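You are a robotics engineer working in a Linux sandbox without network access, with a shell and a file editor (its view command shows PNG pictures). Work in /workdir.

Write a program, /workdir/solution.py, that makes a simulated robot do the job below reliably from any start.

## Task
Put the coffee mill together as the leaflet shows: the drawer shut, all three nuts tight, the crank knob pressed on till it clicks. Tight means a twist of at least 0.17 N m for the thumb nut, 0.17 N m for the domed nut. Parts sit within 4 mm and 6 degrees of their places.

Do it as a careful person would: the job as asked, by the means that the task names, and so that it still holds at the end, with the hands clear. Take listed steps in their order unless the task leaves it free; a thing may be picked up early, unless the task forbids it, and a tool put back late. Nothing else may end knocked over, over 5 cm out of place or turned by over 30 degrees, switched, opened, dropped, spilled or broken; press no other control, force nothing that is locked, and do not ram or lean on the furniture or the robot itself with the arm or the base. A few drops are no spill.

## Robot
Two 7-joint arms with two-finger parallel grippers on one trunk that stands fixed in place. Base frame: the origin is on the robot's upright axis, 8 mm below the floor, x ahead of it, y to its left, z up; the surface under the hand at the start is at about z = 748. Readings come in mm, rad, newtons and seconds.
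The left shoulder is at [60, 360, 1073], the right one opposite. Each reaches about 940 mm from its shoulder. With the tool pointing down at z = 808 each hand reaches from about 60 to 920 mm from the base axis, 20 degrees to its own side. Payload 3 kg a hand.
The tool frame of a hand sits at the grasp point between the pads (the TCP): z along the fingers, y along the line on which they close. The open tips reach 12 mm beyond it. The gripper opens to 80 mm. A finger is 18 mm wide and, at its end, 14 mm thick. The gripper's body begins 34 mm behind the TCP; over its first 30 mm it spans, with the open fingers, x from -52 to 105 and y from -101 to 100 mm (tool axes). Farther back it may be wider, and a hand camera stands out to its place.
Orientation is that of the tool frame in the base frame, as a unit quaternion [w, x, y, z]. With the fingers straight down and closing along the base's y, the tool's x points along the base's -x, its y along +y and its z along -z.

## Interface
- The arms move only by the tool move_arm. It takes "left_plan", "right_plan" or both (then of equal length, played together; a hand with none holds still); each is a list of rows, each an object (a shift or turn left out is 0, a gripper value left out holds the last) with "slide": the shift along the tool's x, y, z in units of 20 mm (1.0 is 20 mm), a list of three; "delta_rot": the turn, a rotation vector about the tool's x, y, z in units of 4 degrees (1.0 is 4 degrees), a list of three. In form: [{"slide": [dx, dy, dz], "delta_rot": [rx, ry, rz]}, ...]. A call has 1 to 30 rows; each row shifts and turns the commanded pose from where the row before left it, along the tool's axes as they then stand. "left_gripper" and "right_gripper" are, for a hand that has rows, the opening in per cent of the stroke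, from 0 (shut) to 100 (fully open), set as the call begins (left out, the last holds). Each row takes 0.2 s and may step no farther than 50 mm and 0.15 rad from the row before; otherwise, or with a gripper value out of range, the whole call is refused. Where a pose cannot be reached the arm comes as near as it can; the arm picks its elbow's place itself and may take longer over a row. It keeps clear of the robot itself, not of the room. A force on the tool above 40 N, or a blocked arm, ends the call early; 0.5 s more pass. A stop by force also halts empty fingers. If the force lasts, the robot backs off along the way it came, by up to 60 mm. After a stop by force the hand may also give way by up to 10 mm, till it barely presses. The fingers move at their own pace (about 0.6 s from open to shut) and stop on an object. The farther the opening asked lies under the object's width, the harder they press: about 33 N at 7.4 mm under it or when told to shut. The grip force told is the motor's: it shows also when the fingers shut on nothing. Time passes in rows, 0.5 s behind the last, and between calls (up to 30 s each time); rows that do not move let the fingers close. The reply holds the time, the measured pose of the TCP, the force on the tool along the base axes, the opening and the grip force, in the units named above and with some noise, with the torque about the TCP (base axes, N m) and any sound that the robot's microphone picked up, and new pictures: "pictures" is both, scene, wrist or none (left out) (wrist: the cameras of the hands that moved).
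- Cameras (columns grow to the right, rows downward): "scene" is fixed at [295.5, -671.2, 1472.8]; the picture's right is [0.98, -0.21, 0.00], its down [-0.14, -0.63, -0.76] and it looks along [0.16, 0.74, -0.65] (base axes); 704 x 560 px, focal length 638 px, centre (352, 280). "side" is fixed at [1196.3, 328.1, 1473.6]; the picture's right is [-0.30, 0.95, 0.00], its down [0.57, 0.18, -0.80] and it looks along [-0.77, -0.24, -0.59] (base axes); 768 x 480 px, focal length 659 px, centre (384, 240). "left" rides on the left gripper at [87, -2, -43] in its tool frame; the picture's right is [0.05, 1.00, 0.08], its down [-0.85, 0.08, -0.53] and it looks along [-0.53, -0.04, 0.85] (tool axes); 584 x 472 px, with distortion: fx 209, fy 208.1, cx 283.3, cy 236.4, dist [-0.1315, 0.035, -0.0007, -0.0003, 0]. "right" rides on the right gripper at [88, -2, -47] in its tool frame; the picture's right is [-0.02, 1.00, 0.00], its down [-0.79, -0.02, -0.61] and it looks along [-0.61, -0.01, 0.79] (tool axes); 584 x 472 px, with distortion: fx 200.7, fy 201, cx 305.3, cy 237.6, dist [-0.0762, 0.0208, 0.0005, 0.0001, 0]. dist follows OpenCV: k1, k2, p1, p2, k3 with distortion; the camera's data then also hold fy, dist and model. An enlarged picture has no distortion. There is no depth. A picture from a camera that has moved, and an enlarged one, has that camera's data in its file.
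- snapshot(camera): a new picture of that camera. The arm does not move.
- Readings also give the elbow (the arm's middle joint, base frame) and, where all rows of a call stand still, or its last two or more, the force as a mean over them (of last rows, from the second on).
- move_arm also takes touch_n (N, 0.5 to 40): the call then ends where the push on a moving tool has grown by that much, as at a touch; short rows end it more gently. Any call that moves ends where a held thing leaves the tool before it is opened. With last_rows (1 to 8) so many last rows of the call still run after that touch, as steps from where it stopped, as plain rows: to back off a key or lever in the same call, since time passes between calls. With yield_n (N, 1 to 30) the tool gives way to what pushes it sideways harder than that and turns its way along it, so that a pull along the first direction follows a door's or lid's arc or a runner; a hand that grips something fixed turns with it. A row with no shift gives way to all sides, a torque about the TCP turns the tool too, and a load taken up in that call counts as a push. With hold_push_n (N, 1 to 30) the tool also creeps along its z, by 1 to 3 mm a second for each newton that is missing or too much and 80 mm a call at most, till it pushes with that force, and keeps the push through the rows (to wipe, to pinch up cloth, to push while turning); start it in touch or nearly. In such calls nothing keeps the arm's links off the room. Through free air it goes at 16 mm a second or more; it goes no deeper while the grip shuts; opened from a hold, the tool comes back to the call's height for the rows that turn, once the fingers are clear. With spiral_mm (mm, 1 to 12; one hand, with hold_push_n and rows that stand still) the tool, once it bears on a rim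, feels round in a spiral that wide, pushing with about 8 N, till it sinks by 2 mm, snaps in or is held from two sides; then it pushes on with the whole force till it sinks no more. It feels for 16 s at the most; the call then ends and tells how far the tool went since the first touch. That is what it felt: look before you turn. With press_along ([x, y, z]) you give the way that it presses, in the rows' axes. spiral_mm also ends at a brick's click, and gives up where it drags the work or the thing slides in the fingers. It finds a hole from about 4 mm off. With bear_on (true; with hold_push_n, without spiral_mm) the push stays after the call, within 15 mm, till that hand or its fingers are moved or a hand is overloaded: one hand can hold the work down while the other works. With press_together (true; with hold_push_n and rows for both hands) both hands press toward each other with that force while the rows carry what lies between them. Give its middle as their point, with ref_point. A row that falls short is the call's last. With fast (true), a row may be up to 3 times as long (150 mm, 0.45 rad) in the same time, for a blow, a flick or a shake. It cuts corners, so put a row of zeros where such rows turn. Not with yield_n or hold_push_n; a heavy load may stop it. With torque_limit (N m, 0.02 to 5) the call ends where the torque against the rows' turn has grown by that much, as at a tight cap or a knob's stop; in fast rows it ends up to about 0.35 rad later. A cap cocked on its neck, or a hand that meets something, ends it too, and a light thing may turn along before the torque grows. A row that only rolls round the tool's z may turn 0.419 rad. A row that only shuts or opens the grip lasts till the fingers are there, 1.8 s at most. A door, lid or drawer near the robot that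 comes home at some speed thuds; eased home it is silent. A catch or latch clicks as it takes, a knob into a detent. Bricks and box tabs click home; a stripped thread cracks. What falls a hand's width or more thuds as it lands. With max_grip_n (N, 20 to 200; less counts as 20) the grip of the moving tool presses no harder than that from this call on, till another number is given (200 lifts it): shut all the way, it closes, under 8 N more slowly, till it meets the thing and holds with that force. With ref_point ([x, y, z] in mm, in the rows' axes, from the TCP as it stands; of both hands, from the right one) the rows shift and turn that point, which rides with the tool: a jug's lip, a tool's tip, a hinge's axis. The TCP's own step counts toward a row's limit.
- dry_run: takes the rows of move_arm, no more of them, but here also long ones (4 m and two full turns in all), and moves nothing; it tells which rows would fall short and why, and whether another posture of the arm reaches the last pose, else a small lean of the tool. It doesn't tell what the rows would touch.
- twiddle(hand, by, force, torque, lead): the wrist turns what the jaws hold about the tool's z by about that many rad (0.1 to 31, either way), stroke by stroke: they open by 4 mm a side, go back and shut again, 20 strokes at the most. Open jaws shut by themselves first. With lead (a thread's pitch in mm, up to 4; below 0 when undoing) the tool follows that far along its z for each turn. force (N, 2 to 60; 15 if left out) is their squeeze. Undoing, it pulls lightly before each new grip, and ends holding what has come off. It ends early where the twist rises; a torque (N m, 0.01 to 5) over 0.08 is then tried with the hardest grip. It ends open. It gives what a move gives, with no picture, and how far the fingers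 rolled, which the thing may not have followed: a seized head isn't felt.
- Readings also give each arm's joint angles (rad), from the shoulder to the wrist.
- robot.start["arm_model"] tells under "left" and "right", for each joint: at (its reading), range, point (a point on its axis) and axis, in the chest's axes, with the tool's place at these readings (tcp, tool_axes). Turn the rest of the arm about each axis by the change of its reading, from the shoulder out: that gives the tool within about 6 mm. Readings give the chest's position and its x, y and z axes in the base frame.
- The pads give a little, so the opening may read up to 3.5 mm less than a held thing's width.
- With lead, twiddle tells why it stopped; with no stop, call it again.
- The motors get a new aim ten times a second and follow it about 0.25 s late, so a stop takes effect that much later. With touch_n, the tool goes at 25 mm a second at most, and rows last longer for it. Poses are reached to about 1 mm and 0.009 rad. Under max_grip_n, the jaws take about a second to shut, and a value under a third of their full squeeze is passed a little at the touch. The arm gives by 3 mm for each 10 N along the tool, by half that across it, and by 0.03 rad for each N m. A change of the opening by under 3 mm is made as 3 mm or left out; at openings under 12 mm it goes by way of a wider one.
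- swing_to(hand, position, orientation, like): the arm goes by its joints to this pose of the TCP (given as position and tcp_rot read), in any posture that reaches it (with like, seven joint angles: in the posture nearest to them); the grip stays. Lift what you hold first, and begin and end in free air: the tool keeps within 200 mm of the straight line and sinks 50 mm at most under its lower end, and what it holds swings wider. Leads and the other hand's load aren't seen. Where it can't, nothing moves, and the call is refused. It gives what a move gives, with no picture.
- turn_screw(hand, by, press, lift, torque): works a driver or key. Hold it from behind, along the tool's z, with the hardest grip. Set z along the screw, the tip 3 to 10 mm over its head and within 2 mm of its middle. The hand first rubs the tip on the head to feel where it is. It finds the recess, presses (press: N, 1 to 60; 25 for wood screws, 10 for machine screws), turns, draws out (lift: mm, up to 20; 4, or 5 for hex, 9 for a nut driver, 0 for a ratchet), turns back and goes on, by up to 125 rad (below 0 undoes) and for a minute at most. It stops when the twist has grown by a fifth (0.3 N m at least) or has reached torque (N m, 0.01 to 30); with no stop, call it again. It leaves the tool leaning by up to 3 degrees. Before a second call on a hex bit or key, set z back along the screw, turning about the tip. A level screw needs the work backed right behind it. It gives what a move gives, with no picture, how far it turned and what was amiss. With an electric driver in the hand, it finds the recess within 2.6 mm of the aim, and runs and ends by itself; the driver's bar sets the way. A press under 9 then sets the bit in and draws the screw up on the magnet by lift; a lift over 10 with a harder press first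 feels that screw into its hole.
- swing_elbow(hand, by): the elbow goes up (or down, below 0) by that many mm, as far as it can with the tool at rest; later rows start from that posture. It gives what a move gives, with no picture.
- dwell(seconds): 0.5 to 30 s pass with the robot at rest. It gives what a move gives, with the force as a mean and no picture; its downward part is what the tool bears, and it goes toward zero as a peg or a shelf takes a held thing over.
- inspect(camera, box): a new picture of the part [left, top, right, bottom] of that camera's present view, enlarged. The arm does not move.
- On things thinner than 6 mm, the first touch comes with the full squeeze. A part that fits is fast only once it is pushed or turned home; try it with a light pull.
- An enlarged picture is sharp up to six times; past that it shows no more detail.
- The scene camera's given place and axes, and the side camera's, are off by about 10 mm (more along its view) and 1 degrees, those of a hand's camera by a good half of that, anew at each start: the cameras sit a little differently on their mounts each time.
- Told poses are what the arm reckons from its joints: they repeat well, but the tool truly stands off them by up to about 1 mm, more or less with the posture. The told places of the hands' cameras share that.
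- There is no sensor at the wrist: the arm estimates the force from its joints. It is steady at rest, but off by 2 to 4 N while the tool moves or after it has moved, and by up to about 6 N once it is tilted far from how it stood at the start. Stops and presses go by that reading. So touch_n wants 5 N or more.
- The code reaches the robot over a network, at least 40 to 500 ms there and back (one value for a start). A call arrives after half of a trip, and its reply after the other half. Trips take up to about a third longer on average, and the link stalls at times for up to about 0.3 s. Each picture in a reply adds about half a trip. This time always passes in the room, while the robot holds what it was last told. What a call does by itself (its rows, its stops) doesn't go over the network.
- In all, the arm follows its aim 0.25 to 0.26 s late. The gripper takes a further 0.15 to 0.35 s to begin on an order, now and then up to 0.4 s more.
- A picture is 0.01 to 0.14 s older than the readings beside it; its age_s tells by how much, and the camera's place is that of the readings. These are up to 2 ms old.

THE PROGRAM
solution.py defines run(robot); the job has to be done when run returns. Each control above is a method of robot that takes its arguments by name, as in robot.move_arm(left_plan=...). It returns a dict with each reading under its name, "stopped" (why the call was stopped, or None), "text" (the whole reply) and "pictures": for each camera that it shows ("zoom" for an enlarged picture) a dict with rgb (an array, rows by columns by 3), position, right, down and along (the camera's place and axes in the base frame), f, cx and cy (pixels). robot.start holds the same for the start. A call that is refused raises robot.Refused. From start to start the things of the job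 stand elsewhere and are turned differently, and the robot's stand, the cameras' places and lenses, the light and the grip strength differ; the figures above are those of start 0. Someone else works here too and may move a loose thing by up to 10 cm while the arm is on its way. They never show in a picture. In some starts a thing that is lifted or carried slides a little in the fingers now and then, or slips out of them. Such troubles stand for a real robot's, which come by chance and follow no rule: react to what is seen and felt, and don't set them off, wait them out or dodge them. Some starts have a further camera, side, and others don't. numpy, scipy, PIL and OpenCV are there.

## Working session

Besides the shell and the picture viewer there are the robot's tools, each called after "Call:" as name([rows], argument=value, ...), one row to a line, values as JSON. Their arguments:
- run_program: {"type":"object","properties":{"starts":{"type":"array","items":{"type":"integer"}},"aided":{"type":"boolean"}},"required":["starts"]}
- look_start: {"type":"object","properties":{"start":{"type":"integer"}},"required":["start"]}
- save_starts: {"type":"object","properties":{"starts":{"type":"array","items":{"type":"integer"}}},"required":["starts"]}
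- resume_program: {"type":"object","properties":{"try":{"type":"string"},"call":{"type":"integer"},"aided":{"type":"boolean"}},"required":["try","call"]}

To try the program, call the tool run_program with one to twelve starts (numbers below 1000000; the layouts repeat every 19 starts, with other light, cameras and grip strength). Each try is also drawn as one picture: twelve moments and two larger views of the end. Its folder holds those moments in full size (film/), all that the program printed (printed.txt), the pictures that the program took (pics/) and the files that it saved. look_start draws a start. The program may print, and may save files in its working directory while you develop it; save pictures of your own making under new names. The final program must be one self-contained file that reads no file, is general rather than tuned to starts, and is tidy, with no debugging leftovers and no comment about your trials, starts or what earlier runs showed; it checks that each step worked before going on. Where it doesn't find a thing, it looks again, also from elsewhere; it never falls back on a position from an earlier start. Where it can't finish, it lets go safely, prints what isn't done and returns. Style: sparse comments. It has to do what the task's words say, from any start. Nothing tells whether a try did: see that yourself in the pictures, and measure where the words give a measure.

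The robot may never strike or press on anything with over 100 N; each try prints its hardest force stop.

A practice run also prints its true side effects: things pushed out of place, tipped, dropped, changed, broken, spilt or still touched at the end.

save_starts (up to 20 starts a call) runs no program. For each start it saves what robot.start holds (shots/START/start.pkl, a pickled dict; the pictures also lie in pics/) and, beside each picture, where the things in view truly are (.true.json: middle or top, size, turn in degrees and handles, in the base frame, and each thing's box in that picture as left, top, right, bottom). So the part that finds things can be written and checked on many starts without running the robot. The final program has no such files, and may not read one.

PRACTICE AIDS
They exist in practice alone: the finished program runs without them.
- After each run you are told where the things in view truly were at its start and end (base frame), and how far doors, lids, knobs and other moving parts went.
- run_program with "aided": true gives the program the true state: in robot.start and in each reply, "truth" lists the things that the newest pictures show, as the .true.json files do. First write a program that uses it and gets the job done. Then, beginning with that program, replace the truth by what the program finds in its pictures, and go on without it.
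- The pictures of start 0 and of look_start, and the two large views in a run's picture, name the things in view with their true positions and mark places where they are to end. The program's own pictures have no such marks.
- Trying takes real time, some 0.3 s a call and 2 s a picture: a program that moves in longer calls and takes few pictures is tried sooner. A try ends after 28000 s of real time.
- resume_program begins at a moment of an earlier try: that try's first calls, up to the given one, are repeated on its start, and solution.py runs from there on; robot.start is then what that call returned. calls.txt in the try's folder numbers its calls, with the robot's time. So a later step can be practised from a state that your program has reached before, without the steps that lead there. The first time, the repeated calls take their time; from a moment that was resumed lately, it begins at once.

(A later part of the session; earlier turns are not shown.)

```bash
cd /workdir && cat src/h_fit.py
```

```text
# ---------------------------------------------------------------- fitting the parts

PITCH, TIGHT, NUT_GRIP, BACKLASH = 1.0, 0.24, 26, 5.0


def likeliest(aims, landings):
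    """Where to try next for a hole that has been missed so far; it is less sure along the camera's view."""
    grid = np.mgrid[-3:3.01:0.15, -2.1:2.11:0.15].transpose(1, 2, 0)
    chance = (1 + ((grid / [1.3, 0.9]) ** 2).sum(-1)) ** -2.5
    for points, weight in ((aims, 0.25), (landings, 0.75)):
        for point in points:
            chance *= 1 - weight * np.exp(-(norm(grid - point, axis=-1) / 0.42) ** 4)
    return grid.reshape(-1, 2)[cv2.GaussianBlur(chance, (0, 0), 2).argmax()]


def ramp(a, b, step):
    """Angles from a to b that begin gently."""
    done = np.cumsum(np.minimum(step / 3 * np.arange(1, 99), step))
    return [*(a + np.sign(b - a) * done[done < abs(b - a)]), b]


class Fitter(Planner):
    def look_past_load(self, arm, points):
        view = arm.look(points)
        view.blockers += [(arm.load.mesh, arm.T @ arm.hold)] if arm.load else []
        return view

    def look_at_mill(self, arm):
        points = np.vstack([t.cloud()[::20] for t in self.mill()])
        return self.look_past_load(arm, points[points[:, 2] > self.table + (90 if self.part('ring').seated else 0)])

    def spin(self, degrees):
        """Turns the model of the spindle and of all that turns with it."""
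        axis = self.part('spindle').T
        for thing in self.mill():
            if thing.kind in ('spindle', 'setting ring', 'crank', 'domed nut', 'knob'):
                thing.T = axis @ turn(EZ, degrees) @ inv(axis) @ thing.T

    def sight_host(self, host, views):
        lean = 0.3 if self.part('bridge').seated else 1.0
        prior, reach, step = ([0.5, 0.5, 0.2, 0, 0, 3], 3, 4) if host.kind == 'crank' else ([0, 0, 0.2, lean, lean, 6], 2, 15)
        fits = [self.refit(host, views, prior, reach, host.T @ turn(EZ, step * k)) for k in (0, -1, 1, -2, 2, 3)]
        host.T = clearly_better(best_fit(fits), fits[0])[0]
        print('  host', ps(inv(self.case.T) @ host.T), apply(inv(self.case.T) @ host.T, [0, 0, 140]), [(round(yaw_of(T)), round(float(q), 2)) for T, q in fits], true('spindle'))  #DEV

    def way_in(self, fitting, way):
        """The part's pose when it has that far still to go, on whatever it is threaded onto."""
        T = self.case.T @ short_of(fitting._replace(seat=self.sized(fitting.seat)), way)
        host = fitting.host and self.part(fitting.host).T
        if fitting.kind == 'lid':
            T = T @ shift(y=np.interp(way, [0, 5.5, 12], [0, -1, 3]))  # past the bridge, then inside the hopper's rim
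        elif fitting.host == 'crank':
            T[:2, 3] = apply(host, np.array([CRANK_PIN_X, 0, 20]) * self.scale)[:2]
        elif fitting.host:
            T[:2, 3] = apply(host, [0, 0, T[2, 3] - host[2, 3]])[:2]
        return T @ turn(EZ, wrap(yaw_of(host) - yaw_of(T), 90)) if fitting.kind in ('setting ring', 'crank') else T

    def halts(self, fitting):
        """Where the part may come to rest on its way in; a drawer that is half out droops, a spindle off its bearing leans."""
        ledge = self.on_case(shift(0, -CASE_LEDGE, CASE_FLOOR))
        poses = [ledge @ turn(EX, 4 * (fitting.kind == 'drawer' and way > 50)) @ inv(ledge) @ self.way_in(fitting, way)
                 for way in np.arange(0, fitting.depth, 4)]
        if fitting.kind == 'spindle':
            poses += [self.on_case(turn(EZ, yaw) @ LEANING_SPINDLE) for yaw in range(0, 360, 9)]
        return poses

    def line_up(self, arm, fitting, path):
        """Brings the load before its place, and looks how the two stand."""
        depth = fitting.depth * self.scale
        aside = 26 * (fitting.kind in ('bridge', 'crank'))
        before = (lambda: shift(z=4) @ path(depth + 17)) if fitting.kind == 'drawer' else (lambda: path(depth + 10))
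        height = max(50, self.table + 190 - before()[2, 3])
        self.travel(arm, arm.drawn_in(shift(z=height) @ before() @ inv(arm.hold) @ shift(y=aside)))
        self.check_hold(arm)
        views = [self.look_at_mill(arm)]
        self.sight_mill(views, 4)
        size = 50 if fitting.kind in ('drawer', 'ring', 'spindle', 'hopper', 'lid') else 18
        near = apply(path(0.0), block(-size, size, -size, size, -5, min(depth, 50) + 5).V)
        views.append(self.look_past_load(arm, near))
        arm.move(before() @ inv(arm.hold) @ shift(y=aside), 12)
        views.append(self.look_past_load(arm, near))
        self.sight_mill(views)
        if fitting.host:
            self.sight_host(self.part(fitting.host), views[1:])
        self.check_hold(arm)

    def lower(self, arm, fitting, path, pecks=16, lift=3.0):
        """Lowers the load along its path, feeling round where it meets an edge; tells how far it has still to go."""
        across = np.array([unit(np.cross(EZ, arm.T[:3, 1])), unit(arm.T[:3, 1] * [1, 1, 0])])
        depth, spread, offset, twist = fitting.depth * self.scale, fitting.spread, np.zeros(2), 0.0

        def tool(way):
            return pose(spread * offset @ across) @ path(way) @ turn(EZ, twist) @ inv(arm.hold)

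        def left():
            return (arm.T @ arm.hold - path(0.0))[2, 3]

        def aside():
            return across @ (arm.T @ arm.hold - path(left()))[:3, 3] / spread

        above, start = (tool(min(depth + way, left())) for way in (8, 2.5))
        arm.go(between(arm.aim, above, 4) + between(above, start, 2))
        arm.home_in(start, point=arm.hold[:3, 3], tries=2)
        for _ in range(5):
            arm.follow([tool(way) for way in np.arange(left() - 1, fitting.release - 4, -1.5)], touch_n=7)
            edge, aims, landings, drift = left(), [offset], [aside()], np.zeros(2)
            print('  down to', round(edge, 2), aside(), arm.force, now())  #DEV
            if edge < fitting.release + fitting.slack:
                break
            for peck in range(pecks if edge > depth - 4 else pecks // 2):
                aims.append(likeliest(aims, landings))
                offset, twist = aims[-1] - drift, fitting.play * (0, 1, -1, 2, -2)[peck % 5]
                lifted = shift(z=tool(edge + lift)[2, 3] - arm.aim[2, 3]) @ arm.aim
                down = [tool(edge + way) for way in (lift, 1.5, 0, -1.5, -3)]
                arm.go([lifted, *between(lifted, down[0], 8), *down], rest=0)
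                landings.append(aside())
                drift += (aside() - aims[-1]) / (peck + 3)
                print('    peck', round(edge - left(), 2), offset, aside(), twist, arm.force)  #DEV
                if left() < edge - 1.6:
                    break
            else:
                break
        return left()

    def straddle(self, arm, fitting, path):
        """Gets the bridge over the shoulder of the loose spindle by sight, then onto the studs; tells the way left."""
        spindle = self.part('spindle')
        first, view_axis = spindle.T, unit(arm.T[:3, 0] * [1, 1, 0])
        for guess in (0, 0.5, -0.5, 0, 0.9, -0.9) * 2:
            left = self.lower(arm, fitting._replace(release=17.5 * self.scale, play=0.0), path, 4)
            if left < 19.7 * self.scale:
                spindle.T = self.on_case(LEAFLET[2].seat) @ turn(EZ, yaw_of(spindle.T) - yaw_of(self.case.T))
                arm.move(shift(z=1.3) @ arm.T, 2)
                return self.lower(arm, fitting, path, 24, 1.5)
            spindle.T = first
            arm.go([shift(z=3) @ arm.T, path(left + 3) @ inv(arm.hold)], rest=4)
            view = self.look_past_load(arm, apply(arm.T @ arm.hold, block(-12, 12, -12, 12, 0, 32).V))
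            seen = best_fit(self.refit(spindle, [view], [1, 1, 0, 0, 0, 5], 2, first @ turn(EZ, yaw)) for yaw in range(0, 90, 15))[0]
            off = np.clip((seen - first)[:3, 3], -1.5, 1.5)
            spindle.T = pose(first[:3, 3] + off + (guess - 0.4 * off @ view_axis) * view_axis, seen)
            print('  in hole', off @ arm.T[:3, :3], apply(inv(arm.T @ arm.hold) @ seen, SPINDLE_SHOULDER * self.scale * EZ), guess)  #DEV
        return left

    def tip_in(self, arm, fitting, path):
        """Dips one side of the ring into its hole, brings it up to the wall and lowers the other; tells the way left."""
        depth, cloud = fitting.depth * self.scale, self.cloud(arm.load)

        def tool(side, deep, aside, tilt):
            T = path(depth - deep)
            return pose(T[:3, 3] + aside * side) @ turn(np.cross(EZ, side), tilt) @ pose(R=T) @ inv(arm.hold)

        back = unit(np.cross(arm.T[:3, 1], EZ))
        side = max(back, -back, key=lambda side: min(self.room(arm, tool(side, 2, 1, 7), arm.width, cloud), 3))
        course = [tool(side, *at) for at in ((-5, -1.5, 7), (-0.6, -1.5, 7), (0.3, 1.8, 7), (4, 1.8, 4), (7, 0.5, 0),
                                             (depth + 3, 0.3, 0))]
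        arm.go(between(arm.aim, course[0], 3, 0.03))
        arm.home_in(course[0], point=arm.hold[:3, 3], tries=2)
        for _ in range(3):
            rest = [T for A, B in zip(course, course[1:]) for T in between(A, B, 1.2, 0.02)]
            arm.follow([T for T in rest if (T @ arm.hold)[2, 3] < (arm.T @ arm.hold)[2, 3] + 0.3], touch_n=10)
            left = (arm.T @ arm.hold - path(0.0))[2, 3]
            print('  down to', round(left, 2), side @ back, inv(arm.T)[:3, :3] @ (arm.T @ arm.hold - path(left))[:3, 3], arm.force, now())  #DEV
            if left < fitting.slack:
                break
        return left

    def slide_in(self, arm, fitting, path):
        """Enters the drawer by one corner, squares it and slides it in; tells how far it has still to go."""
        depth, side = fitting.depth * self.scale, np.sign(arm.grip.G[0, 3])
        corner = shift(side * DRAWER_HALF * self.scale, depth)

        def tool(deep, aside, z, askew=0.0):
            lean = turn(EZ, 7 * side * askew) @ turn(EY, 1.5 * side * askew) @ turn(EX, -1 - askew)
            return path(depth - deep) @ corner @ shift(side * aside, 0, z) @ lean @ inv(corner) @ inv(arm.hold)

        def deep():
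            return depth + (inv(path(0.0)) @ arm.T @ arm.hold)[1, 3]

        for aside, z in ((1.2, -1.0), (3.0, -2.0), (0.0, 0.0)):
            course = [tool(-3.5, aside - 4, 4, 1), tool(-3.5, aside - 4, z, 1), tool(5, aside - 4, z, 1),
                      tool(6, aside, z, 1), tool(8, aside, z), tool(14, aside / 2, z / 2)]
            arm.go(between(arm.aim, course[0], 3, 0.03))
            arm.home_in(course[0], point=(arm.hold @ corner)[:3, 3], tries=2)
            arm.follow([T for A, B in zip(course, course[1:]) for T in between(A, B, 1.5, 0.015)], touch_n=10)
            self.sight_mill([self.look_at_mill(arm)], 1.5, [shift(y=y) for y in (0, 4, 8, 12)], 5)
            print('  drawer in', round(deep(), 1), arm.force)  #DEV
            if deep() > 7:
                arm.touch(tool(depth - fitting.release * self.scale, 0, 0), 10, 3)
                return depth - deep()
            arm.move(tool(-7, 0, 0), 3)
            arm.move(tool(-12, 0, 4), 3)
            self.check_hold(arm)
        return depth

    def look_over(self, arm, thing, *starts, moves=(np.eye(4),)):
        """Looks at a part from where the hand is and from higher up; tells whether it is near one of the poses."""
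        views = [arm.look(thing.corners(20))]
        arm.move(arm.drawn_in(shift(z=55) @ arm.aim), 14)
        views += [arm.look(thing.corners(20)), self.look_at_mill(arm)]
        starts = [inv(self.case.T) @ T for T in (thing.T, *starts)]
        for view in views:
            view.blockers.append(thing.solid)
        self.sight_mill(views, 3, moves)
        if thing.kind == 'knob':
            self.sight_host(self.part('crank'), views)
        for view in views:
            view.blockers.pop()
        prior = [1.5, 1.5, 0.3, 0.2, 0.2, 1] if thing.kind == 'drawer' else [1.5, 1.5, 3, 2, 2, 4]
        fits = [self.refit(thing, views[:2], prior, 3, self.case.T @ T) for T in starts]
        thing.T, quality = best_fit(fits)
        print('  over', thing.kind, ps(inv(self.case.T) @ thing.T), [round(float(q), 2) for _, q in fits], true(thing.kind, self, thing))  #DEV
        return quality + thing.leeway > MILL_FIT

    def off_seat(self, thing, fitting):
        """How far the part is short of its seat, how far beside its way there, and how much it leans."""
        off = inv(self.way_in(fitting, 0.0)) @ thing.T
        way = (short_of(fitting, 1.0) - fitting.seat)[:3, 3]
        return off[:3, 3] @ way, norm(np.cross(off[:3, 3], way)), angle(off[:3, 2], EZ)

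    def in_place(self, thing, fitting):
        short, beside, lean = self.off_seat(thing, fitting)
        loose_fit = fitting.slack > 3
        return (-3 < short < fitting.slack + 0.5 and beside < (8 if fitting.kind == 'drawer' else 3)
                and lean < (12 if loose_fit else 5.5) and all(arm.load is not thing for arm in self.arms))

    def put_on(self, thing, fitting):
        hold = self.fetch(thing, fitting)
        arm, way_round = hold.arm, pose(R=inv(self.on_case(fitting.seat)) @ hold.T)

        def path(way):
            return self.way_in(fitting, way) @ way_round

        self.line_up(arm, fitting, path)
        thing.guesses = [inv(self.case.T) @ T @ way_round for T in self.halts(fitting)]
        ways_in = {'drawer': self.slide_in, 'ring': self.tip_in, 'spindle': partial(self.lower, pecks=32),
                   'bridge': self.straddle, 'lid': partial(self.lower, pecks=6)}
        left, depth = ways_in.get(fitting.kind, self.lower)(arm, fitting, path), fitting.depth * self.scale
        if left > {'spindle': 4.5, 'bridge': 15.0, 'lid': 4.0}.get(fitting.kind, depth - 2.2):
            arm.go([path(way) @ inv(arm.hold) for way in np.arange(left + 3, max(left, depth) + 16, 3)])
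            if fitting.kind == 'drawer':
                self.roomy = False
                raise Trouble('the drawer only pushed the case along', thing)
            raise Trouble(f'the {thing.kind} did not go in')
        self.let_go(arm, hold.opening)
        if not self.look_over(arm, thing, *self.case.T @ thing.guesses):
            raise Trouble(f'the {thing.kind} is not where it was let go', thing)
        print(' mounted', thing.kind, np.array(self.off_seat(thing, fitting)), now())  #DEV

    def mount(self, fitting):
        thing = self.next_part(fitting)
        if not self.in_place(thing, fitting):
            if fitting.kind == 'drawer' and not self.roomy:
                self.make_room()
            self.put_on(thing, fitting)
        if not self.in_place(thing, fitting):
            raise Trouble(f'the {thing.kind} is not in its place')
        if fitting.slack < 3 and fitting.kind not in ('spindle', 'crank'):
            self.level(thing)
        thing.seated = True
        return thing

    def level(self, thing):
        seat = self.on_case(next(f.seat for f in LEAFLET if f.kind == thing.kind))
        thing.T = shift(*thing.T[:2, 3], seat[2, 3]) @ turn(EZ, yaw_of(thing.T))

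    def slide_home(self, arm, drawer, fitting):
        """Lifts the drawer level by its knob, so that it passes under the bar in the case, and slides it home."""
        knob, hold, site = self.sized(pose(DRAWER_KNOB)), inv(arm.T) @ drawer.T, self.case.T

        def tool(way):
            lift = np.interp(way, [0, 40], [1, 3])
            return self.way_in(fitting, way) @ knob @ shift(z=lift) @ turn(EX, -lift / 2) @ inv(knob) @ inv(hold)

        way = self.off_seat(drawer, fitting)[0]
        arm.go(between(arm.aim, tool(way + 2), 1.5, 0.02))
        if way > 46:
            stopped = arm.touch(tool(42), 10, 2)
            self.sight_mill([self.look_at_mill(arm)], 1.5, [shift(y=y) for y in (0, 4, 8, 12)], 5)
            if stopped or self.case.T is not site:
                return
        arm.touch(tool(-3.5), 12, 2)
        print('  pushed', ps(inv(tool(0)) @ arm.T), arm.force)  #DEV

    def shut(self, drawer, fitting):
        arms = self.pushers(self.case.T, self.cloud(drawer, self.case), 1)
        if not arms:
            self.make_room()
            raise Trouble('there was no room to push the drawer')
        arm, width, drawer.seated = arms[0], WAISTS['drawer'][0][3] * self.scale, False
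        self.travel(arm, shift(z=38) @ self.on_case(short_of(fitting, 66) @ AT_DRAWER_KNOB), width + 12)
        views = [self.look_at_mill(arm), arm.look(apply(self.case.T, block(-50, 50, -170, -50, 0, 60).V))]
        self.sight_mill(views[:1], 4)
        drawer.T, quality = best_fit(self.refit(drawer, views[1:], [1, 2, 2, 2, 0.3, 1.5], 3, T, T) for T in self.halts(fitting))
        print('  drawer at', ps(inv(self.case.T) @ drawer.T), round(quality, 2), true('drawer', self, drawer))  #DEV
        T = drawer.T @ self.sized(AT_DRAWER_KNOB)
        course = between(arm.aim, shift(z=22) @ T, 5) + between(shift(z=22) @ T, T, 3)
        if quality + self.case.leeway < MILL_FIT or not arm.follow(course, touch_n=10):
            raise Trouble('the hand did not get to the knob of the drawer', self.case)
        arm.home_in(T, tries=2)
        arm.fingers(0)
        print('  knob width', arm.width)  #DEV
        if abs(arm.width - width) < 3:
            self.slide_home(arm, drawer, fitting)
        arm.fingers(width + 9)
        arm.move(pose(35 * EZ - 15 * self.case.T[:3, 1]) @ arm.T, 6)
        if not self.look_over(arm, drawer, *self.halts(fitting)) or self.off_seat(drawer, fitting)[0] > 2.2:
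            raise Trouble('the drawer is not shut')
        drawer.seated = self.closed = True

    def come_over(self, arm, thing, yaw, opening):
        """Brings the hand over a part of the mill and finds just where it is."""
        top = apply(thing.T, [0, 0, thing.mesh.V[:, 2].max() + TIP])
        self.travel(arm, tool_pose(top + 75 * EZ, yaw), 45)
        views = [self.look_at_mill(arm), arm.look(thing.corners(16))]
        self.sight_mill(views[:1], 4)
        top = apply(thing.T, [0, 0, thing.mesh.V[:, 2].max() + TIP])
        arm.move(tool_pose(top + 16 * EZ, yaw), 14)
        views.append(arm.look(thing.corners(16)))
        self.sight_mill(views)
        fits = [self.refit(thing, views[1:], [1, 1, 2, 1, 1, 0], 2, shift(z=z) @ thing.T) for z in (0, -3, -6, 3)]
        thing.T, quality = clearly_better(best_fit(fits), fits[0])
        print('  come over', ps(inv(self.case.T) @ thing.T), round(quality, 2))  #DEV
        if quality + self.case.leeway < MILL_FIT:
            raise Trouble(f'the {thing.kind} is not where it was', self.case)
        arm.fingers(opening)

    def handiest(self, thing, lift):
        """The arm that stands most easily over a part."""
        p = thing.middle + lift * EZ
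        return min(self.arms, key=lambda arm: arm.strain(tool_pose(p, arm.easy_yaw(p))) + arm.miss(pose(p))[0] / 500)

    def screw(self, arm, nut, fitting, first, last):
        """Runs the nut down in strokes between two yaws; tells whether it then stands the twist that makes it tight."""
        seat, height = self.way_in(fitting, 0.0)[:3, 3], max(self.off_seat(nut, fitting)[0], 0)
        grip = self.grips[nut.kind][0]

        def tool(yaw):
            return tool_pose(seat + (max(height - 0.6, 0) + grip.G[2, 3]) * EZ, yaw)

        def stroke(end, step, **limit):
            arm.follow([arm.aim, *map(tool, ramp(first, end, step))], rest=0, grip=0, max_grip_n=NUT_GRIP, **limit)
            held, stopped, yaw = arm.width, arm.stopped, first + wrap(lean_and_yaw(arm.aim)[1] - first + 160) - 160
            print('   stroke', round(first - yaw), round(height, 1), arm.width, arm.force, arm.torque[2], bool(stopped))  #DEV
            if abs(held - grip.width) > 3.5 or stopped and 'torque' not in stopped:
                raise Trouble(f'the fingers lost the {nut.kind}')
            arm.go([arm.aim, *map(tool, ramp(yaw, first, 23.5))], rest=0, grip=grip.width + 7)
            return bool(stopped)

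        if arm.touch(tool(first), 10, 3) and arm.miss(tool(first))[0] > 2:
            raise Trouble(f'the fingers met something by the {nut.kind}')
        arm.home_in(tool(first), tries=2)
        while height > -0.4:
            stroke(last, 23.5)
            height -= PITCH * (first - last) / 360
        for _ in range(int(900 / (first - last))):
            if all(stroke(first - 60, 6, torque_limit=TIGHT) for _ in range(2)):
                for _ in range(2):
                    stroke(first - 80, 10)  # the pads slip before the thread is harmed
                return True
            stroke(last, 23.5)
        return False

    def tighten(self, nut, fitting):
        opening = self.grips[nut.kind][0].width + 7
        if nut.kind == 'thumb nut':
            arm, sweep, stud = self.handiest(nut, 100), 130, self.sized(fitting.seat)
            yaw = arm.easy_yaw(nut.middle)
            moves = [stud @ turn(EZ, -a) @ inv(stud) for a in range(0, 45, 4)]  # a tight nut may take the mill along
        else:
            teams = list(self.teams(self.case.T, yaw_of(self.part('crank').T)))
            if not teams:
                raise Trouble('found no way to hold the crank')
            _, arm, yaw = min(teams, key=lambda team: team[0] + 2 * sum(abs(wrap(team[2] - b)) < 12 for b in self.posts))
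            sweep, moves = 40, [np.eye(4)]
            self.posts.append(yaw)
        self.come_over(arm, nut, yaw, opening)
        other = self.other(arm)
        if fitting.host:
            self.fly(other, shift(z=30) @ self.post(self.case.T, yaw, 80), 0)
            other.move(self.post(self.case.T, yaw, 30), 12)
            other.move(self.post(self.case.T, yaw), 6)
            print('  post', other.miss(self.post(self.case.T, yaw)), other.force)  #DEV
        above = arm.aim
        try:
            arm.move(tool_pose(above[:3, 3], yaw + sweep))
            tight = self.screw(arm, nut, fitting, yaw + sweep, yaw - sweep)
        finally:
            arm.fingers(opening)
            lifted = pose(above[:3, 3], arm.aim)
            arm.go(between(arm.aim, lifted, 8) + arm.arc(lifted, above, 8))
            if fitting.host:
                other.move(self.post(self.case.T, yaw - 5, 30), 6)
                other.move(shift(z=30) @ self.post(self.case.T, yaw, 80), 12)
                self.fly(other, self.berth(other, nut.middle))
                self.spin(yaw + 13 - yaw_of(self.part('crank').T))
                self.level(self.part('crank'))
        before, nut.T = nut.T, self.way_in(fitting, 0.0)
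        seen = self.look_over(arm, nut, before, shift(z=3) @ nut.T, moves=moves)
        if not seen or self.off_seat(nut, fitting)[0] > 1.5 or not tight:
            raise Trouble(f'the {nut.kind} is not tight')

    def sight_crank(self, arm):
        crank, axis = self.part('crank'), self.part('spindle').T
        view = arm.look(apply(self.case.T, circle(100 * self.scale, 185 * self.scale)))
        prior = [0.4, 0.4, 0.3, 0, 0, 5]
        T, quality = self.refit(crank, [view], prior, 8)
        if quality < SURE_FIT:
            starts = (axis @ turn(EZ, yaw) @ inv(axis) @ crank.T for yaw in range(0, 360, 6))
            T, quality = best_fit(fit(crank.mesh, T, [view], prior, 5, [self.part('domed nut').solid]) for T in starts)
        self.spin(yaw_of(T) - yaw_of(crank.T))
        print('  crank', ps(inv(self.case.T) @ T), round(quality, 2), true('crank'), true('spindle'), true('setting ring'), true('case'))  #DEV

    def point_crank(self):
        """Turns the crank, by the tight domed nut, the way that the leaflet shows."""
        nut, grip = self.part('domed nut'), self.grips['domed nut'][0]
        arm = self.handiest(nut, 110)
        for within in (1.0, 1.0, 1.2, 1.5, 1.8, 3.0):
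            p, yaw = apply(nut.T, grip.G[:3, 3]), arm.easy_yaw(nut.middle)
            self.travel(arm, tool_pose(p + 105 * EZ, yaw), 45)
            self.sight_crank(arm)
            self.sight_mill([self.look_at_mill(arm)], 3)
            error = wrap(yaw_of(self.case.T) + BACKLASH / 5 - yaw_of(self.part('crank').T))
            if abs(error) < within:
                return
            self.come_over(arm, nut, yaw - error / 2, grip.width + 7)
            p = apply(nut.T, grip.G[:3, 3])
            arm.touch(tool_pose(p, yaw - error / 2), 10, 3)
            arm.go([arm.aim] + [tool_pose(p, yaw + error * k) for k in -np.cos(np.linspace(0, np.pi, int(abs(error) / 5) + 4)) / 2],
                   rest=3, grip=0, max_grip_n=NUT_GRIP)
            arm.fingers(grip.width + 7)
            self.spin(error)
            arm.move(shift(z=35) @ arm.aim, 8)
        raise Trouble('the crank does not point the way of the leaflet')

    def press(self, knob, fitting):
        arm = self.handiest(knob, 100)
        yaw = arm.easy_yaw(knob.middle)
        self.come_over(arm, knob, yaw, 0)
        seat = self.way_in(fitting, 0.0)
        home = tool_pose(apply(seat, [0, 0, knob.mesh.V[:, 2].max() + TIP]), yaw)
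        arm.home_in(shift(z=self.off_seat(knob, fitting)[0] + 4) @ home, tries=2)
        for force in (14, 22, 31):
            arm.touch(shift(z=-20) @ home, force)
            clicked = 'snap' in arm.text or 'click' in arm.text
            print('  pressed', force, (arm.T - home)[:3, 3], arm.force)  #DEV
            if clicked:
                break
        arm.move(shift(z=30) @ home, 6)
        before, knob.T = knob.T, seat
        if not self.look_over(arm, knob, before) or self.off_seat(knob, fitting)[0] > (2.5 if clicked else 1.0):
            raise Trouble('the knob has not clicked on')
```

```bash
cd /workdir && cp /tmp/final_3.py solution.py && cat src/d_arm.py src/i_job.py
```

```text
# ---------------------------------------------------------------- arms

TIP, SPAN = 12.0, 712.0
STILL = {'slide': [0.0, 0.0, 0.0]}
WRIST_BOX = np.array([[-70, 88, -120, 120, -70, 62]])
FOREARM_BOX = np.array([[-300, 0, -120, 120, -58, 58]])


class Trouble(Exception):
    """A step did not work; the things named with it may no longer be where they were."""

    def __init__(self, message, *things):
        super().__init__(message)
        self.things = things


def hand_boxes(width):
    """The hand as boxes (x0, x1, y0, y1, z0, z1) in the tool frame."""
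    w = width / 2
    finger = np.array([[-5.5, 5.5, w, w + 13.8, 9, TIP], [-8.8, 8.8, w, w + 14.2, -5, 9.5],
                       [-9.5, 9.5, w + 7, w + 22, -12, -5], [-10, 10, w + 12, w + 29, -19, -12],
                       [-10.5, 10.5, w + 15, w + 36, -35, -19]])
    other = finger[:, [0, 1, 3, 2, 4, 5]] * [1, 1, -1, -1, 1, 1]
    body = [[-21, 21, -102, 102, -56, -34], [-27, 27, -103, 103, -76, -56], [-33, 33, -112, 112, -130, -76],
            [-53, -20, -19, 19, -90, -36], [70, 110, -20, 18, -82, -38], [30, 80, -9, 7, -104, -62],
            [-62, 62, -85, 85, -165, -110], [-55, 55, -55, 55, -260, -165]]
    return np.vstack([finger, other, body])


def pads_mesh(width):
    def face(y):
        half = np.array([[5.4, y, 12.25], [7.7, y, 10.9], [8.77, y, 8.5], [8.77, y, -5.2]])
        return np.vstack([half, half[::-1] * [-1, 1, 1]])

    pad = loft([face(width / 2), face(width / 2 + 9.45)])
    return pad + pad.moved(turn(EZ, 180))


def hand_mesh(width):
    """What the hand hides from its own camera, with a little to spare."""
    w = width / 2 - 0.25
    finger = (loft([oblong(-11, 11, w + 9, w + 42, -36), oblong(-11, 11, w + 10, w + 39, -24),
                    oblong(-9.5, 9.5, w + 7, w + 17, -5)]) + block(-9.2, 9.2, w, w + 15, -5.8, 11))
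    return finger + finger.moved(turn(EZ, 180)) + block(-19, 22, -104, 104, -100, -32.5)


def tool_pose(p, yaw, lean=(0.0, 0.0, 0.0)):
    return pose(p, rot(lean)) @ turn(EZ, yaw) @ DOWN


def lean_and_yaw(T):
    down = -T[:3, 2]
    lean = unit(np.cross(EZ, down)) * np.radians(angle(EZ, down))
    return lean, yaw_of(pose(R=rot(-lean)) @ T @ DOWN)


def drawn_back(T, way):
    """The tool's pose moved upward in the plane of the pads."""
    return pose(way * unit(EZ - T[2, 1] * T[:3, 1])) @ T


def between(A, B, step, step_turn=0.13):
    """Poses along the straight way from A (left out) to B."""
    d, r = B[:3, 3] - A[:3, 3], rotvec(B[:3, :3] @ A[:3, :3].T)
    n = int(max(1, np.ceil(norm(d) / step), np.ceil(norm(r) / step_turn)))
    return [pose(A[:3, 3] + d * t, rot(r * t) @ A[:3, :3]) for t in np.arange(1, n + 1) / n]


class Arm:
    def __init__(self, robot, side):
        self.robot, self.side = robot, side
        self.sign = 1 if side == 'left' else -1
        model = robot.start['arm_model'][side]
        self.chest = pose(robot.start['chest position'], np.array(robot.start['chest axes']).T)
        self.q_at, self.limits = np.array(model['at']), np.array(model['range'])
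        self.pivots, self.axes = np.array(model['point']), unit(np.array(model['axis']))
        self.tool_at = pose(model['tcp'], np.array(model['tool_axes']).T)
        self.shoulder = apply(self.chest, self.pivots[0])
        # what the told poses are off by: in base axes, in the tool's and in the camera's
        self.drift = self.offset = self.mount = np.eye(4)
        self.read(robot.start)
        self.aim = self.T
        self.lens = robot.start['pictures'].get(side) or robot.snapshot(camera=side)['pictures'][side]
        self.bracket = inv(self.T) @ camera_pose(self.lens)
        self.load = self.grip = self.hold = self.bias = None
        self.bumps = []  # poses in which the hand was stopped

    def read(self, reply):
        w, x, y, z = reply[self.side + '_tcp_rot']
        self.told = pose(reply[self.side + '_position'], Rotation.from_quat([x, y, z, w]).as_matrix())
        self.q = np.array(reply[self.side + '_joint angles'])
        self.elbow = np.array(reply[self.side + '_elbow'])
        self.force = np.array(reply[self.side + '_ft_force'])  #DEV
        self.torque = np.array(reply[self.side + '_torque'])  #DEV
        self.width = reply[self.side + '_grip_width']
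        self.squeeze = reply[self.side + '_finger_force']
        self.stopped, self.text = reply['stopped'], reply['text']
        trace_reply(self, reply)  #DEV

    @property
    def T(self):
        return self.drift @ self.told @ self.offset

    @property
    def camera(self):
        """The camera's pose in the tool frame."""
        return inv(self.offset) @ self.bracket @ self.mount

    def chain(self, q):
        T, pivots, axes = self.chest, [], []
        for pivot, axis, a in zip(self.pivots, self.axes, q - self.q_at):
            pivots.append(apply(T, pivot))
            axes.append(T[:3, :3] @ axis)
            R = rot(axis * a)
            T = T @ pose(pivot - R @ pivot, R)
        return T @ self.tool_at, np.array(pivots), np.array(axes)

    def bearing(self, p):
        return np.degrees(np.arctan2(p[1] - self.shoulder[1], p[0] - self.shoulder[0]))

    def easy_yaw(self, p):
        """The hand's yaw at p with the last joint in the middle of its range."""
        return self.bearing(p) + self.sign * np.degrees(self.limits[6].mean())

    def twist(self, T):
        return wrap(lean_and_yaw(T)[1] - self.easy_yaw(apply(T, [0, 0, -200])))

    def wrist(self, T):
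        """The wrist's frame with the tool at T: x toward the hand, z as the tool's."""
        flange, z = apply(T, [0, 0, -207]), T[:3, 2]
        y = unit(np.cross(z, (flange - self.shoulder) * [1, 1, 0]))
        return pose(flange, np.c_[np.cross(y, z), y, z]) @ shift(-88)

    def bulk(self, T, opening):
        """The hand, the wrist and the forearm, as (boxes, pose)."""
        wrist = self.wrist(T)
        back = self.shoulder - wrist[:3, 3]
        bend = np.arccos(np.clip((393 ** 2 + back @ back - 327 ** 2) / (2 * 393 * norm(back)), -1, 1))
        rise = 90 - angle(back, EZ) + np.degrees(bend)
        forearm = pose(wrist[:3, 3]) @ turn(EZ, self.bearing(wrist[:3, 3])) @ turn(EY, rise)
        return [(hand_boxes(opening), T), (WRIST_BOX, wrist), (FOREARM_BOX, forearm)]

    def strain(self, T):
        """How awkward it is to hold the tool at T; infinite where it is plainly out of reach."""
        flange = apply(T, [0, 0, -207]) - self.shoulder
        ahead = flange * [1, 1, 0]
        wrist = flange - 88 * unit(ahead - (ahead @ T[:3, 2]) * T[:3, 2])
        span, twist, lean = norm(wrist), abs(self.twist(T)), angle(-T[:3, 2], EZ)
        if not 235 < span < SPAN or norm(wrist[:2]) < 200 or twist > 140 or lean > 53:
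            return np.inf
        bumps = sum(norm((B - T)[:2, 3]) < 40 and norm((B - T)[:3, :3]) < 0.5 for B in self.bumps)
        return (twist / 100) ** 4 + ((span - 460) / 215) ** 8 + lean / 8 + 5 * bumps

    def drawn_in(self, T, spare=5.0):
        """T moved level toward the shoulder as far as the arm needs to reach it."""
        wrist = self.wrist(T)[:3, 3] - self.shoulder
        excess = norm(wrist[:2]) - np.sqrt(max((SPAN - spare) ** 2 - wrist[2] ** 2, 0))
        return pose(-max(excess, 0) * unit(wrist * [1, 1, 0])) @ T

    def posture(self, T):
        """Joint angles, elbow up and well inside their ranges, that reach T; None if there are none."""
        q = np.array([-self.sign * np.radians(self.bearing(T[:3, 3])), 0.4, 0, 1.9, 0, 0.85,
                      self.limits[6].mean() + self.sign * np.radians(self.twist(T))])
        ease = np.array([1, 1, 0.25, 1, 1, 1, 1])
        for _ in range(25):
            at, pivots, axes = self.chain(q)
            error = np.r_[(T[:3, 3] - at[:3, 3]) / 300, cv2.Rodrigues(T[:3, :3] @ at[:3, :3].T)[0].ravel()]
            if norm(error) < 3e-3:
                spare = np.minimum(q - self.limits[:, 0], self.limits[:, 1] - q)
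                return q if (spare > [0.15, 0.1, 0.15, 0.12, 0.2, 0.2, 0.3]).all() and q[3] > 0.65 else None
            J = np.vstack([np.cross(axes, at[:3, 3] - pivots).T / 300, axes.T]) * ease
            step = ease * (J.T @ np.linalg.solve(J @ J.T + 2e-3 * np.eye(6), error))
            q = q + step * min(1.0, 0.5 / np.abs(step).max())
        return None

    def arc(self, A, B, step):
        """Poses from A to B that go round the arm's column and keep the last joint inside its range."""
        def state(T):
            yaw = self.easy_yaw(apply(T, [0, 0, -200])) + self.twist(T)
            return np.r_[self.bearing(T[:3, 3]), norm((T[:3, 3] - self.shoulder)[:2]), T[2, 3], yaw, lean_and_yaw(T)[0]]

        a, b = state(A), state(B)
        way = np.hypot(norm((b - a)[1:3]), np.radians(b[0] - a[0]) * max(a[1], b[1]))
        n = int(max(way / step, (abs(b[3] - a[3]) + np.degrees(norm((b - a)[4:]))) / 7.5)) + 1
        column = shift(*self.shoulder[:2])
        return [tool_pose(apply(column @ turn(EZ, s[0]), [s[1], 0, s[2]]), s[3], s[4:])
                for s in np.linspace(a, b, n + 1)[1:]]

    def rows(self, rows, grip=None, **options):
        if grip is not None:
            options[self.side + '_gripper'] = float(np.clip(grip / 0.8, 0, 100))
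        self.read(self.robot.move_arm(**{self.side + '_plan': rows}, **options))

    def follow(self, poses, rest=1, **options):
        """Moves through the poses; tells whether it got to the end without a stop."""
        rows = []
        for T in poses:
            step = self.offset @ inv(self.aim) @ T @ inv(self.offset)
            step[:3, 3] = step[:3, 3].round(1)  # the robot takes shifts in tenths of a millimetre
            rows.append({'slide': (step[:3, 3] / 20).tolist(), 'delta_rot': (np.degrees(rotvec(step)) / 4).tolist()})
            self.aim = pose((self.aim @ inv(self.offset) @ step @ self.offset)[:3, 3], T)
        rows += [STILL] * rest
        for k in range(0, len(rows), 30):
            self.rows(rows[k:k + 30], **options)
            if self.stopped or 'out of reach' in self.text:
                self.aim = self.T
                return False
        return True

    def go(self, poses, **options):
        """Moves through free air."""
        if not self.follow(poses, **options) and (self.stopped or self.miss(poses[-1])[0] > 3):
            why = (self.stopped or 'out of reach').split(';')[0].split(': ')[-1].split(' (')[0]
            self.bumps += [] if 'left the tool' in why else [self.T]
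            raise Trouble(f'the {self.side} arm stopped: {why}')

    def move(self, T, step=30.0, **options):
        self.go(between(self.aim, T, step), **options)

    def miss(self, T):
        return norm(T[:3, 3] - self.T[:3, 3]), np.degrees(norm(rotvec(inv(T) @ self.T)))

    def home_in(self, T, within=0.35, point=(0, 0, 0), tries=4):
        """Small corrections in free air, till a point that rides with the tool is where T puts it."""
        for k in range(tries):
            error = apply(T, point) - apply(self.T, point)
            if norm(error * [1, 1, 0.5]) < within and self.miss(T)[1] < 0.6:
                break
            self.aim = pose(error * (0.3 if k else 0.0)) @ self.T
            self.move(T)

    def touch(self, T, force=8.0, step=1.0):
        """Moves toward T; tells whether it met something on the way."""
        return not self.follow(between(self.aim, T, step), touch_n=force)

    def fingers(self, width):
        self.rows([STILL] * 2, grip=width, max_grip_n=200)

    def holds_load(self):
        return max(self.grip.width - 5, 0.4 * self.grip.width) < self.width < self.grip.width + 10

    def raise_elbow(self):
        aside = (self.elbow - self.shoulder) @ self.wrist(self.T)[:3, 1]
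        if abs(aside) > 110:
            try:
                self.read(self.robot.swing_elbow(hand=self.side, by=250))
            except self.robot.Refused:
                return
            print('  elbow', self.side, round(aside), round((self.elbow - self.shoulder) @ self.wrist(self.T)[:3, 1]), self.q, self.miss(self.aim))  #DEV
            self.aim = self.T

    def tangled(self):
        return np.abs(self.q[[2, 4]]).max() > 2.0 or np.minimum(self.q - self.limits[:, 0], self.limits[:, 1] - self.q).min() < 0.06

    def swing(self, T):
        """Goes by the joints to T, into the usual posture; tells whether it got there."""
        goal = self.posture(T)
        for _ in range(0 if goal is None else 8):
            counts = dict.fromkeys(1 + int(np.abs(goal - self.q)[:6].max() / stride) for stride in (1.3, 2.0, 0.6, 7.0))
            stages = next((n for n in counts if self.swing_partly(T, goal, 1 / n)), 0)
            if stages < 2:
                return stages == 1
        return False

    def swing_partly(self, T, goal, part):
        like, p = self.q + part * (goal - self.q), (self.T + part * (T - self.T))[:3, 3]
        orientation = np.roll(Rotation.from_matrix(self.chain(like)[0][:3, :3]).as_quat(), 1)
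        q = self.q  #DEV
        try:
            self.read(self.robot.swing_to(hand=self.side, position=p.tolist(), orientation=orientation.tolist(), like=like.tolist()))
        except self.robot.Refused as why:  #DEV
            print('  swing refused', why, q, goal, part)  #DEV
            return False  #DEV
        except self.robot.Refused:
            return False
        self.aim = self.T
        print('  swung', self.side, round(part, 2), q, self.q, self.elbow, np.array(self.miss(T)), now())  #DEV
        if self.stopped:
            raise Trouble(f'the {self.side} arm was stopped as it swung')
        return True

    def look(self, points):
        """An enlarged picture from the hand's camera that takes in the points."""
        lens = self.lens
        size = np.array(lens['rgb'].shape[1::-1])
        X = apply(inv(self.T @ self.camera), points)
        X = np.c_[np.clip(X[:, :2] / np.maximum(X[:, 2:], 1.0), -1.6, 1.6), np.ones(len(X))]
        K = np.array([[lens['f'], 0, lens['cx']], [0, lens.get('fy', lens['f']), lens['cy']], [0, 0, 1]])
        pixels = cv2.projectPoints(X, np.zeros(3), np.zeros(3), K, np.array(lens.get('dist', [0.0] * 5), float))[0][:, 0]
        lo, hi = np.clip([pixels.min(0), pixels.max(0)], 0, size)
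        half = size / 2 * np.clip(((hi - lo) / size).max(), 1 / 6, 1)
        middle = np.clip((lo + hi) / 2, half, size - half)
        box = [int(round(v)) for v in (*(middle - half), *(middle + half))]
        reply = self.robot.inspect(camera=self.side, box=box)
        trace_picture(self, reply)  #DEV
        return self.view(reply['pictures']['zoom'], self.told, self.width)

    def view(self, picture, told, width):
        view = View(picture, [(hand_mesh(width), self.drift @ told @ self.offset)])
        view.T, view.source = self.drift @ view.T @ self.mount, (picture, told, width)
        return view


# ---------------------------------------------------------------- the job

class Job(Fitter):
    def free_hands(self):
        """Notes loads that are gone, and takes empty hands off whatever they are on."""
        for arm in self.arms:
            arm.rows([STILL] * 2)
            arm.aim = arm.T
            if arm.load and not arm.holds_load():
                thing, arm.load = arm.load, None
                if thing is not self.case:
                    thing.T = shift(*arm.T[:2, 3]) @ self.resting(thing, np.eye(4))
                self.lost.append(thing)
            if not arm.load and arm.squeeze > 5 and arm.width > 2:
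                arm.fingers(arm.width + 7)
            if arm.load and arm.load is self.case:
                T = arm.T @ arm.hold
                self.set_down(Hold(0.0, arm, arm.grip, shift(*T[:2, 3], self.table) @ turn(EZ, yaw_of(T)), arm.width + 7))
                self.lost.append(self.case)
            elif arm.T[2, 3] < self.table + 290:
                arm.touch(arm.drawn_in(drawn_back(arm.T, 30)), 12, 4)
                arm.touch(arm.drawn_in(shift(z=50) @ arm.aim), 12, 5)
            if arm.tangled():
                p = (*arm.T[:2, 3], self.table + 380)
                arm.follow(between(arm.aim, pose(p, arm.aim), 15))
                arm.swing(arm.drawn_in(tool_pose(p, arm.easy_yaw(p)), 50))

    def recover(self):
        self.free_hands()
        while self.lost:
            thing = self.lost[0]
            if any(arm.load is thing for arm in self.arms):
                self.put_aside(thing, self.picks(thing))
            before = thing.T
            self.find_again(thing)
            thing.leeway = min(thing.leeway + 0.06, 0.15) if thing.near(before, 3) else 0.0
            self.lost = [t for t in self.lost if t is not thing]

    def insist(self, step, *args):
        for attempt in range(10):
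            try:
                if attempt:
                    self.recover()
                return step(*args)
            except Exception as trouble:
                print(f'{trouble}; trying again')
                on_trouble(self, trouble)  #DEV
                self.lost += getattr(trouble, 'things', ())
                last = trouble
        raise Trouble(str(last))

    def fit_part(self, fitting):
        thing = self.mount(fitting)
        finish = {'drawer': self.shut, 'thumb nut': self.tighten, 'domed nut': self.tighten, 'knob': self.press}
        if fitting.kind in finish:
            save(self, (15 - len(self.mill()) + 1, thing))  #DEV
            try:
                finish[fitting.kind](thing, fitting)
            except Exception as trouble:
                print(traceback.format_exc() if not isinstance(trouble, Trouble) else '>'.join(f.name for f in traceback.extract_tb(trouble.__traceback__)))  #DEV
                thing.seated, thing.guesses = False, list(inv(self.case.T) @ self.halts(fitting))
                raise Trouble(str(trouble), self.case, thing)

    def assemble(self, undone):
        while undone:
            if undone[0].kind in ('ring', 'crank'):
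                self.insist(self.clear_round)
            self.insist(self.fit_part, undone[0])
            if undone[0].kind in ('domed nut', 'knob'):
                self.insist(self.point_crank)
            undone.pop(0)
            save(self, (len(undone), None))  #DEV

    def lay_down(self, arm):
        """Lowers the load, however it is held, onto a free place and lets it go."""
        for x, y in self.spots(arm.load, self.cloud(arm.load), [arm])[:1]:
            p = (x, y, self.table + arm.load.size + 30)
            self.travel(arm, tool_pose(p, arm.easy_yaw(p)))
        arm.touch(shift(z=self.table + TIP - arm.T[2, 3]) @ arm.T, step=4)
        self.let_go(arm, arm.width + 7)

    def withdraw(self):
        self.free_hands()
        try:
            self.unload()
        except Trouble:
            for arm in self.arms:
                if arm.load:
                    self.lay_down(arm)
        self.park()


def run(robot):
    job, undone = Job(robot), list(LEAFLET)
    try:
        job.insist(job.survey)
        job.insist(job.make_room)
        job.assemble(undone)
        print('The mill is put together.')
    except Trouble as trouble:
        print(f'Gave up: {trouble}. Not done: {", ".join(f.kind for f in undone)}.')
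    try:
        job.insist(job.withdraw)
    except Trouble as trouble:
        print(f'The hands are not clear: {trouble}.')
```

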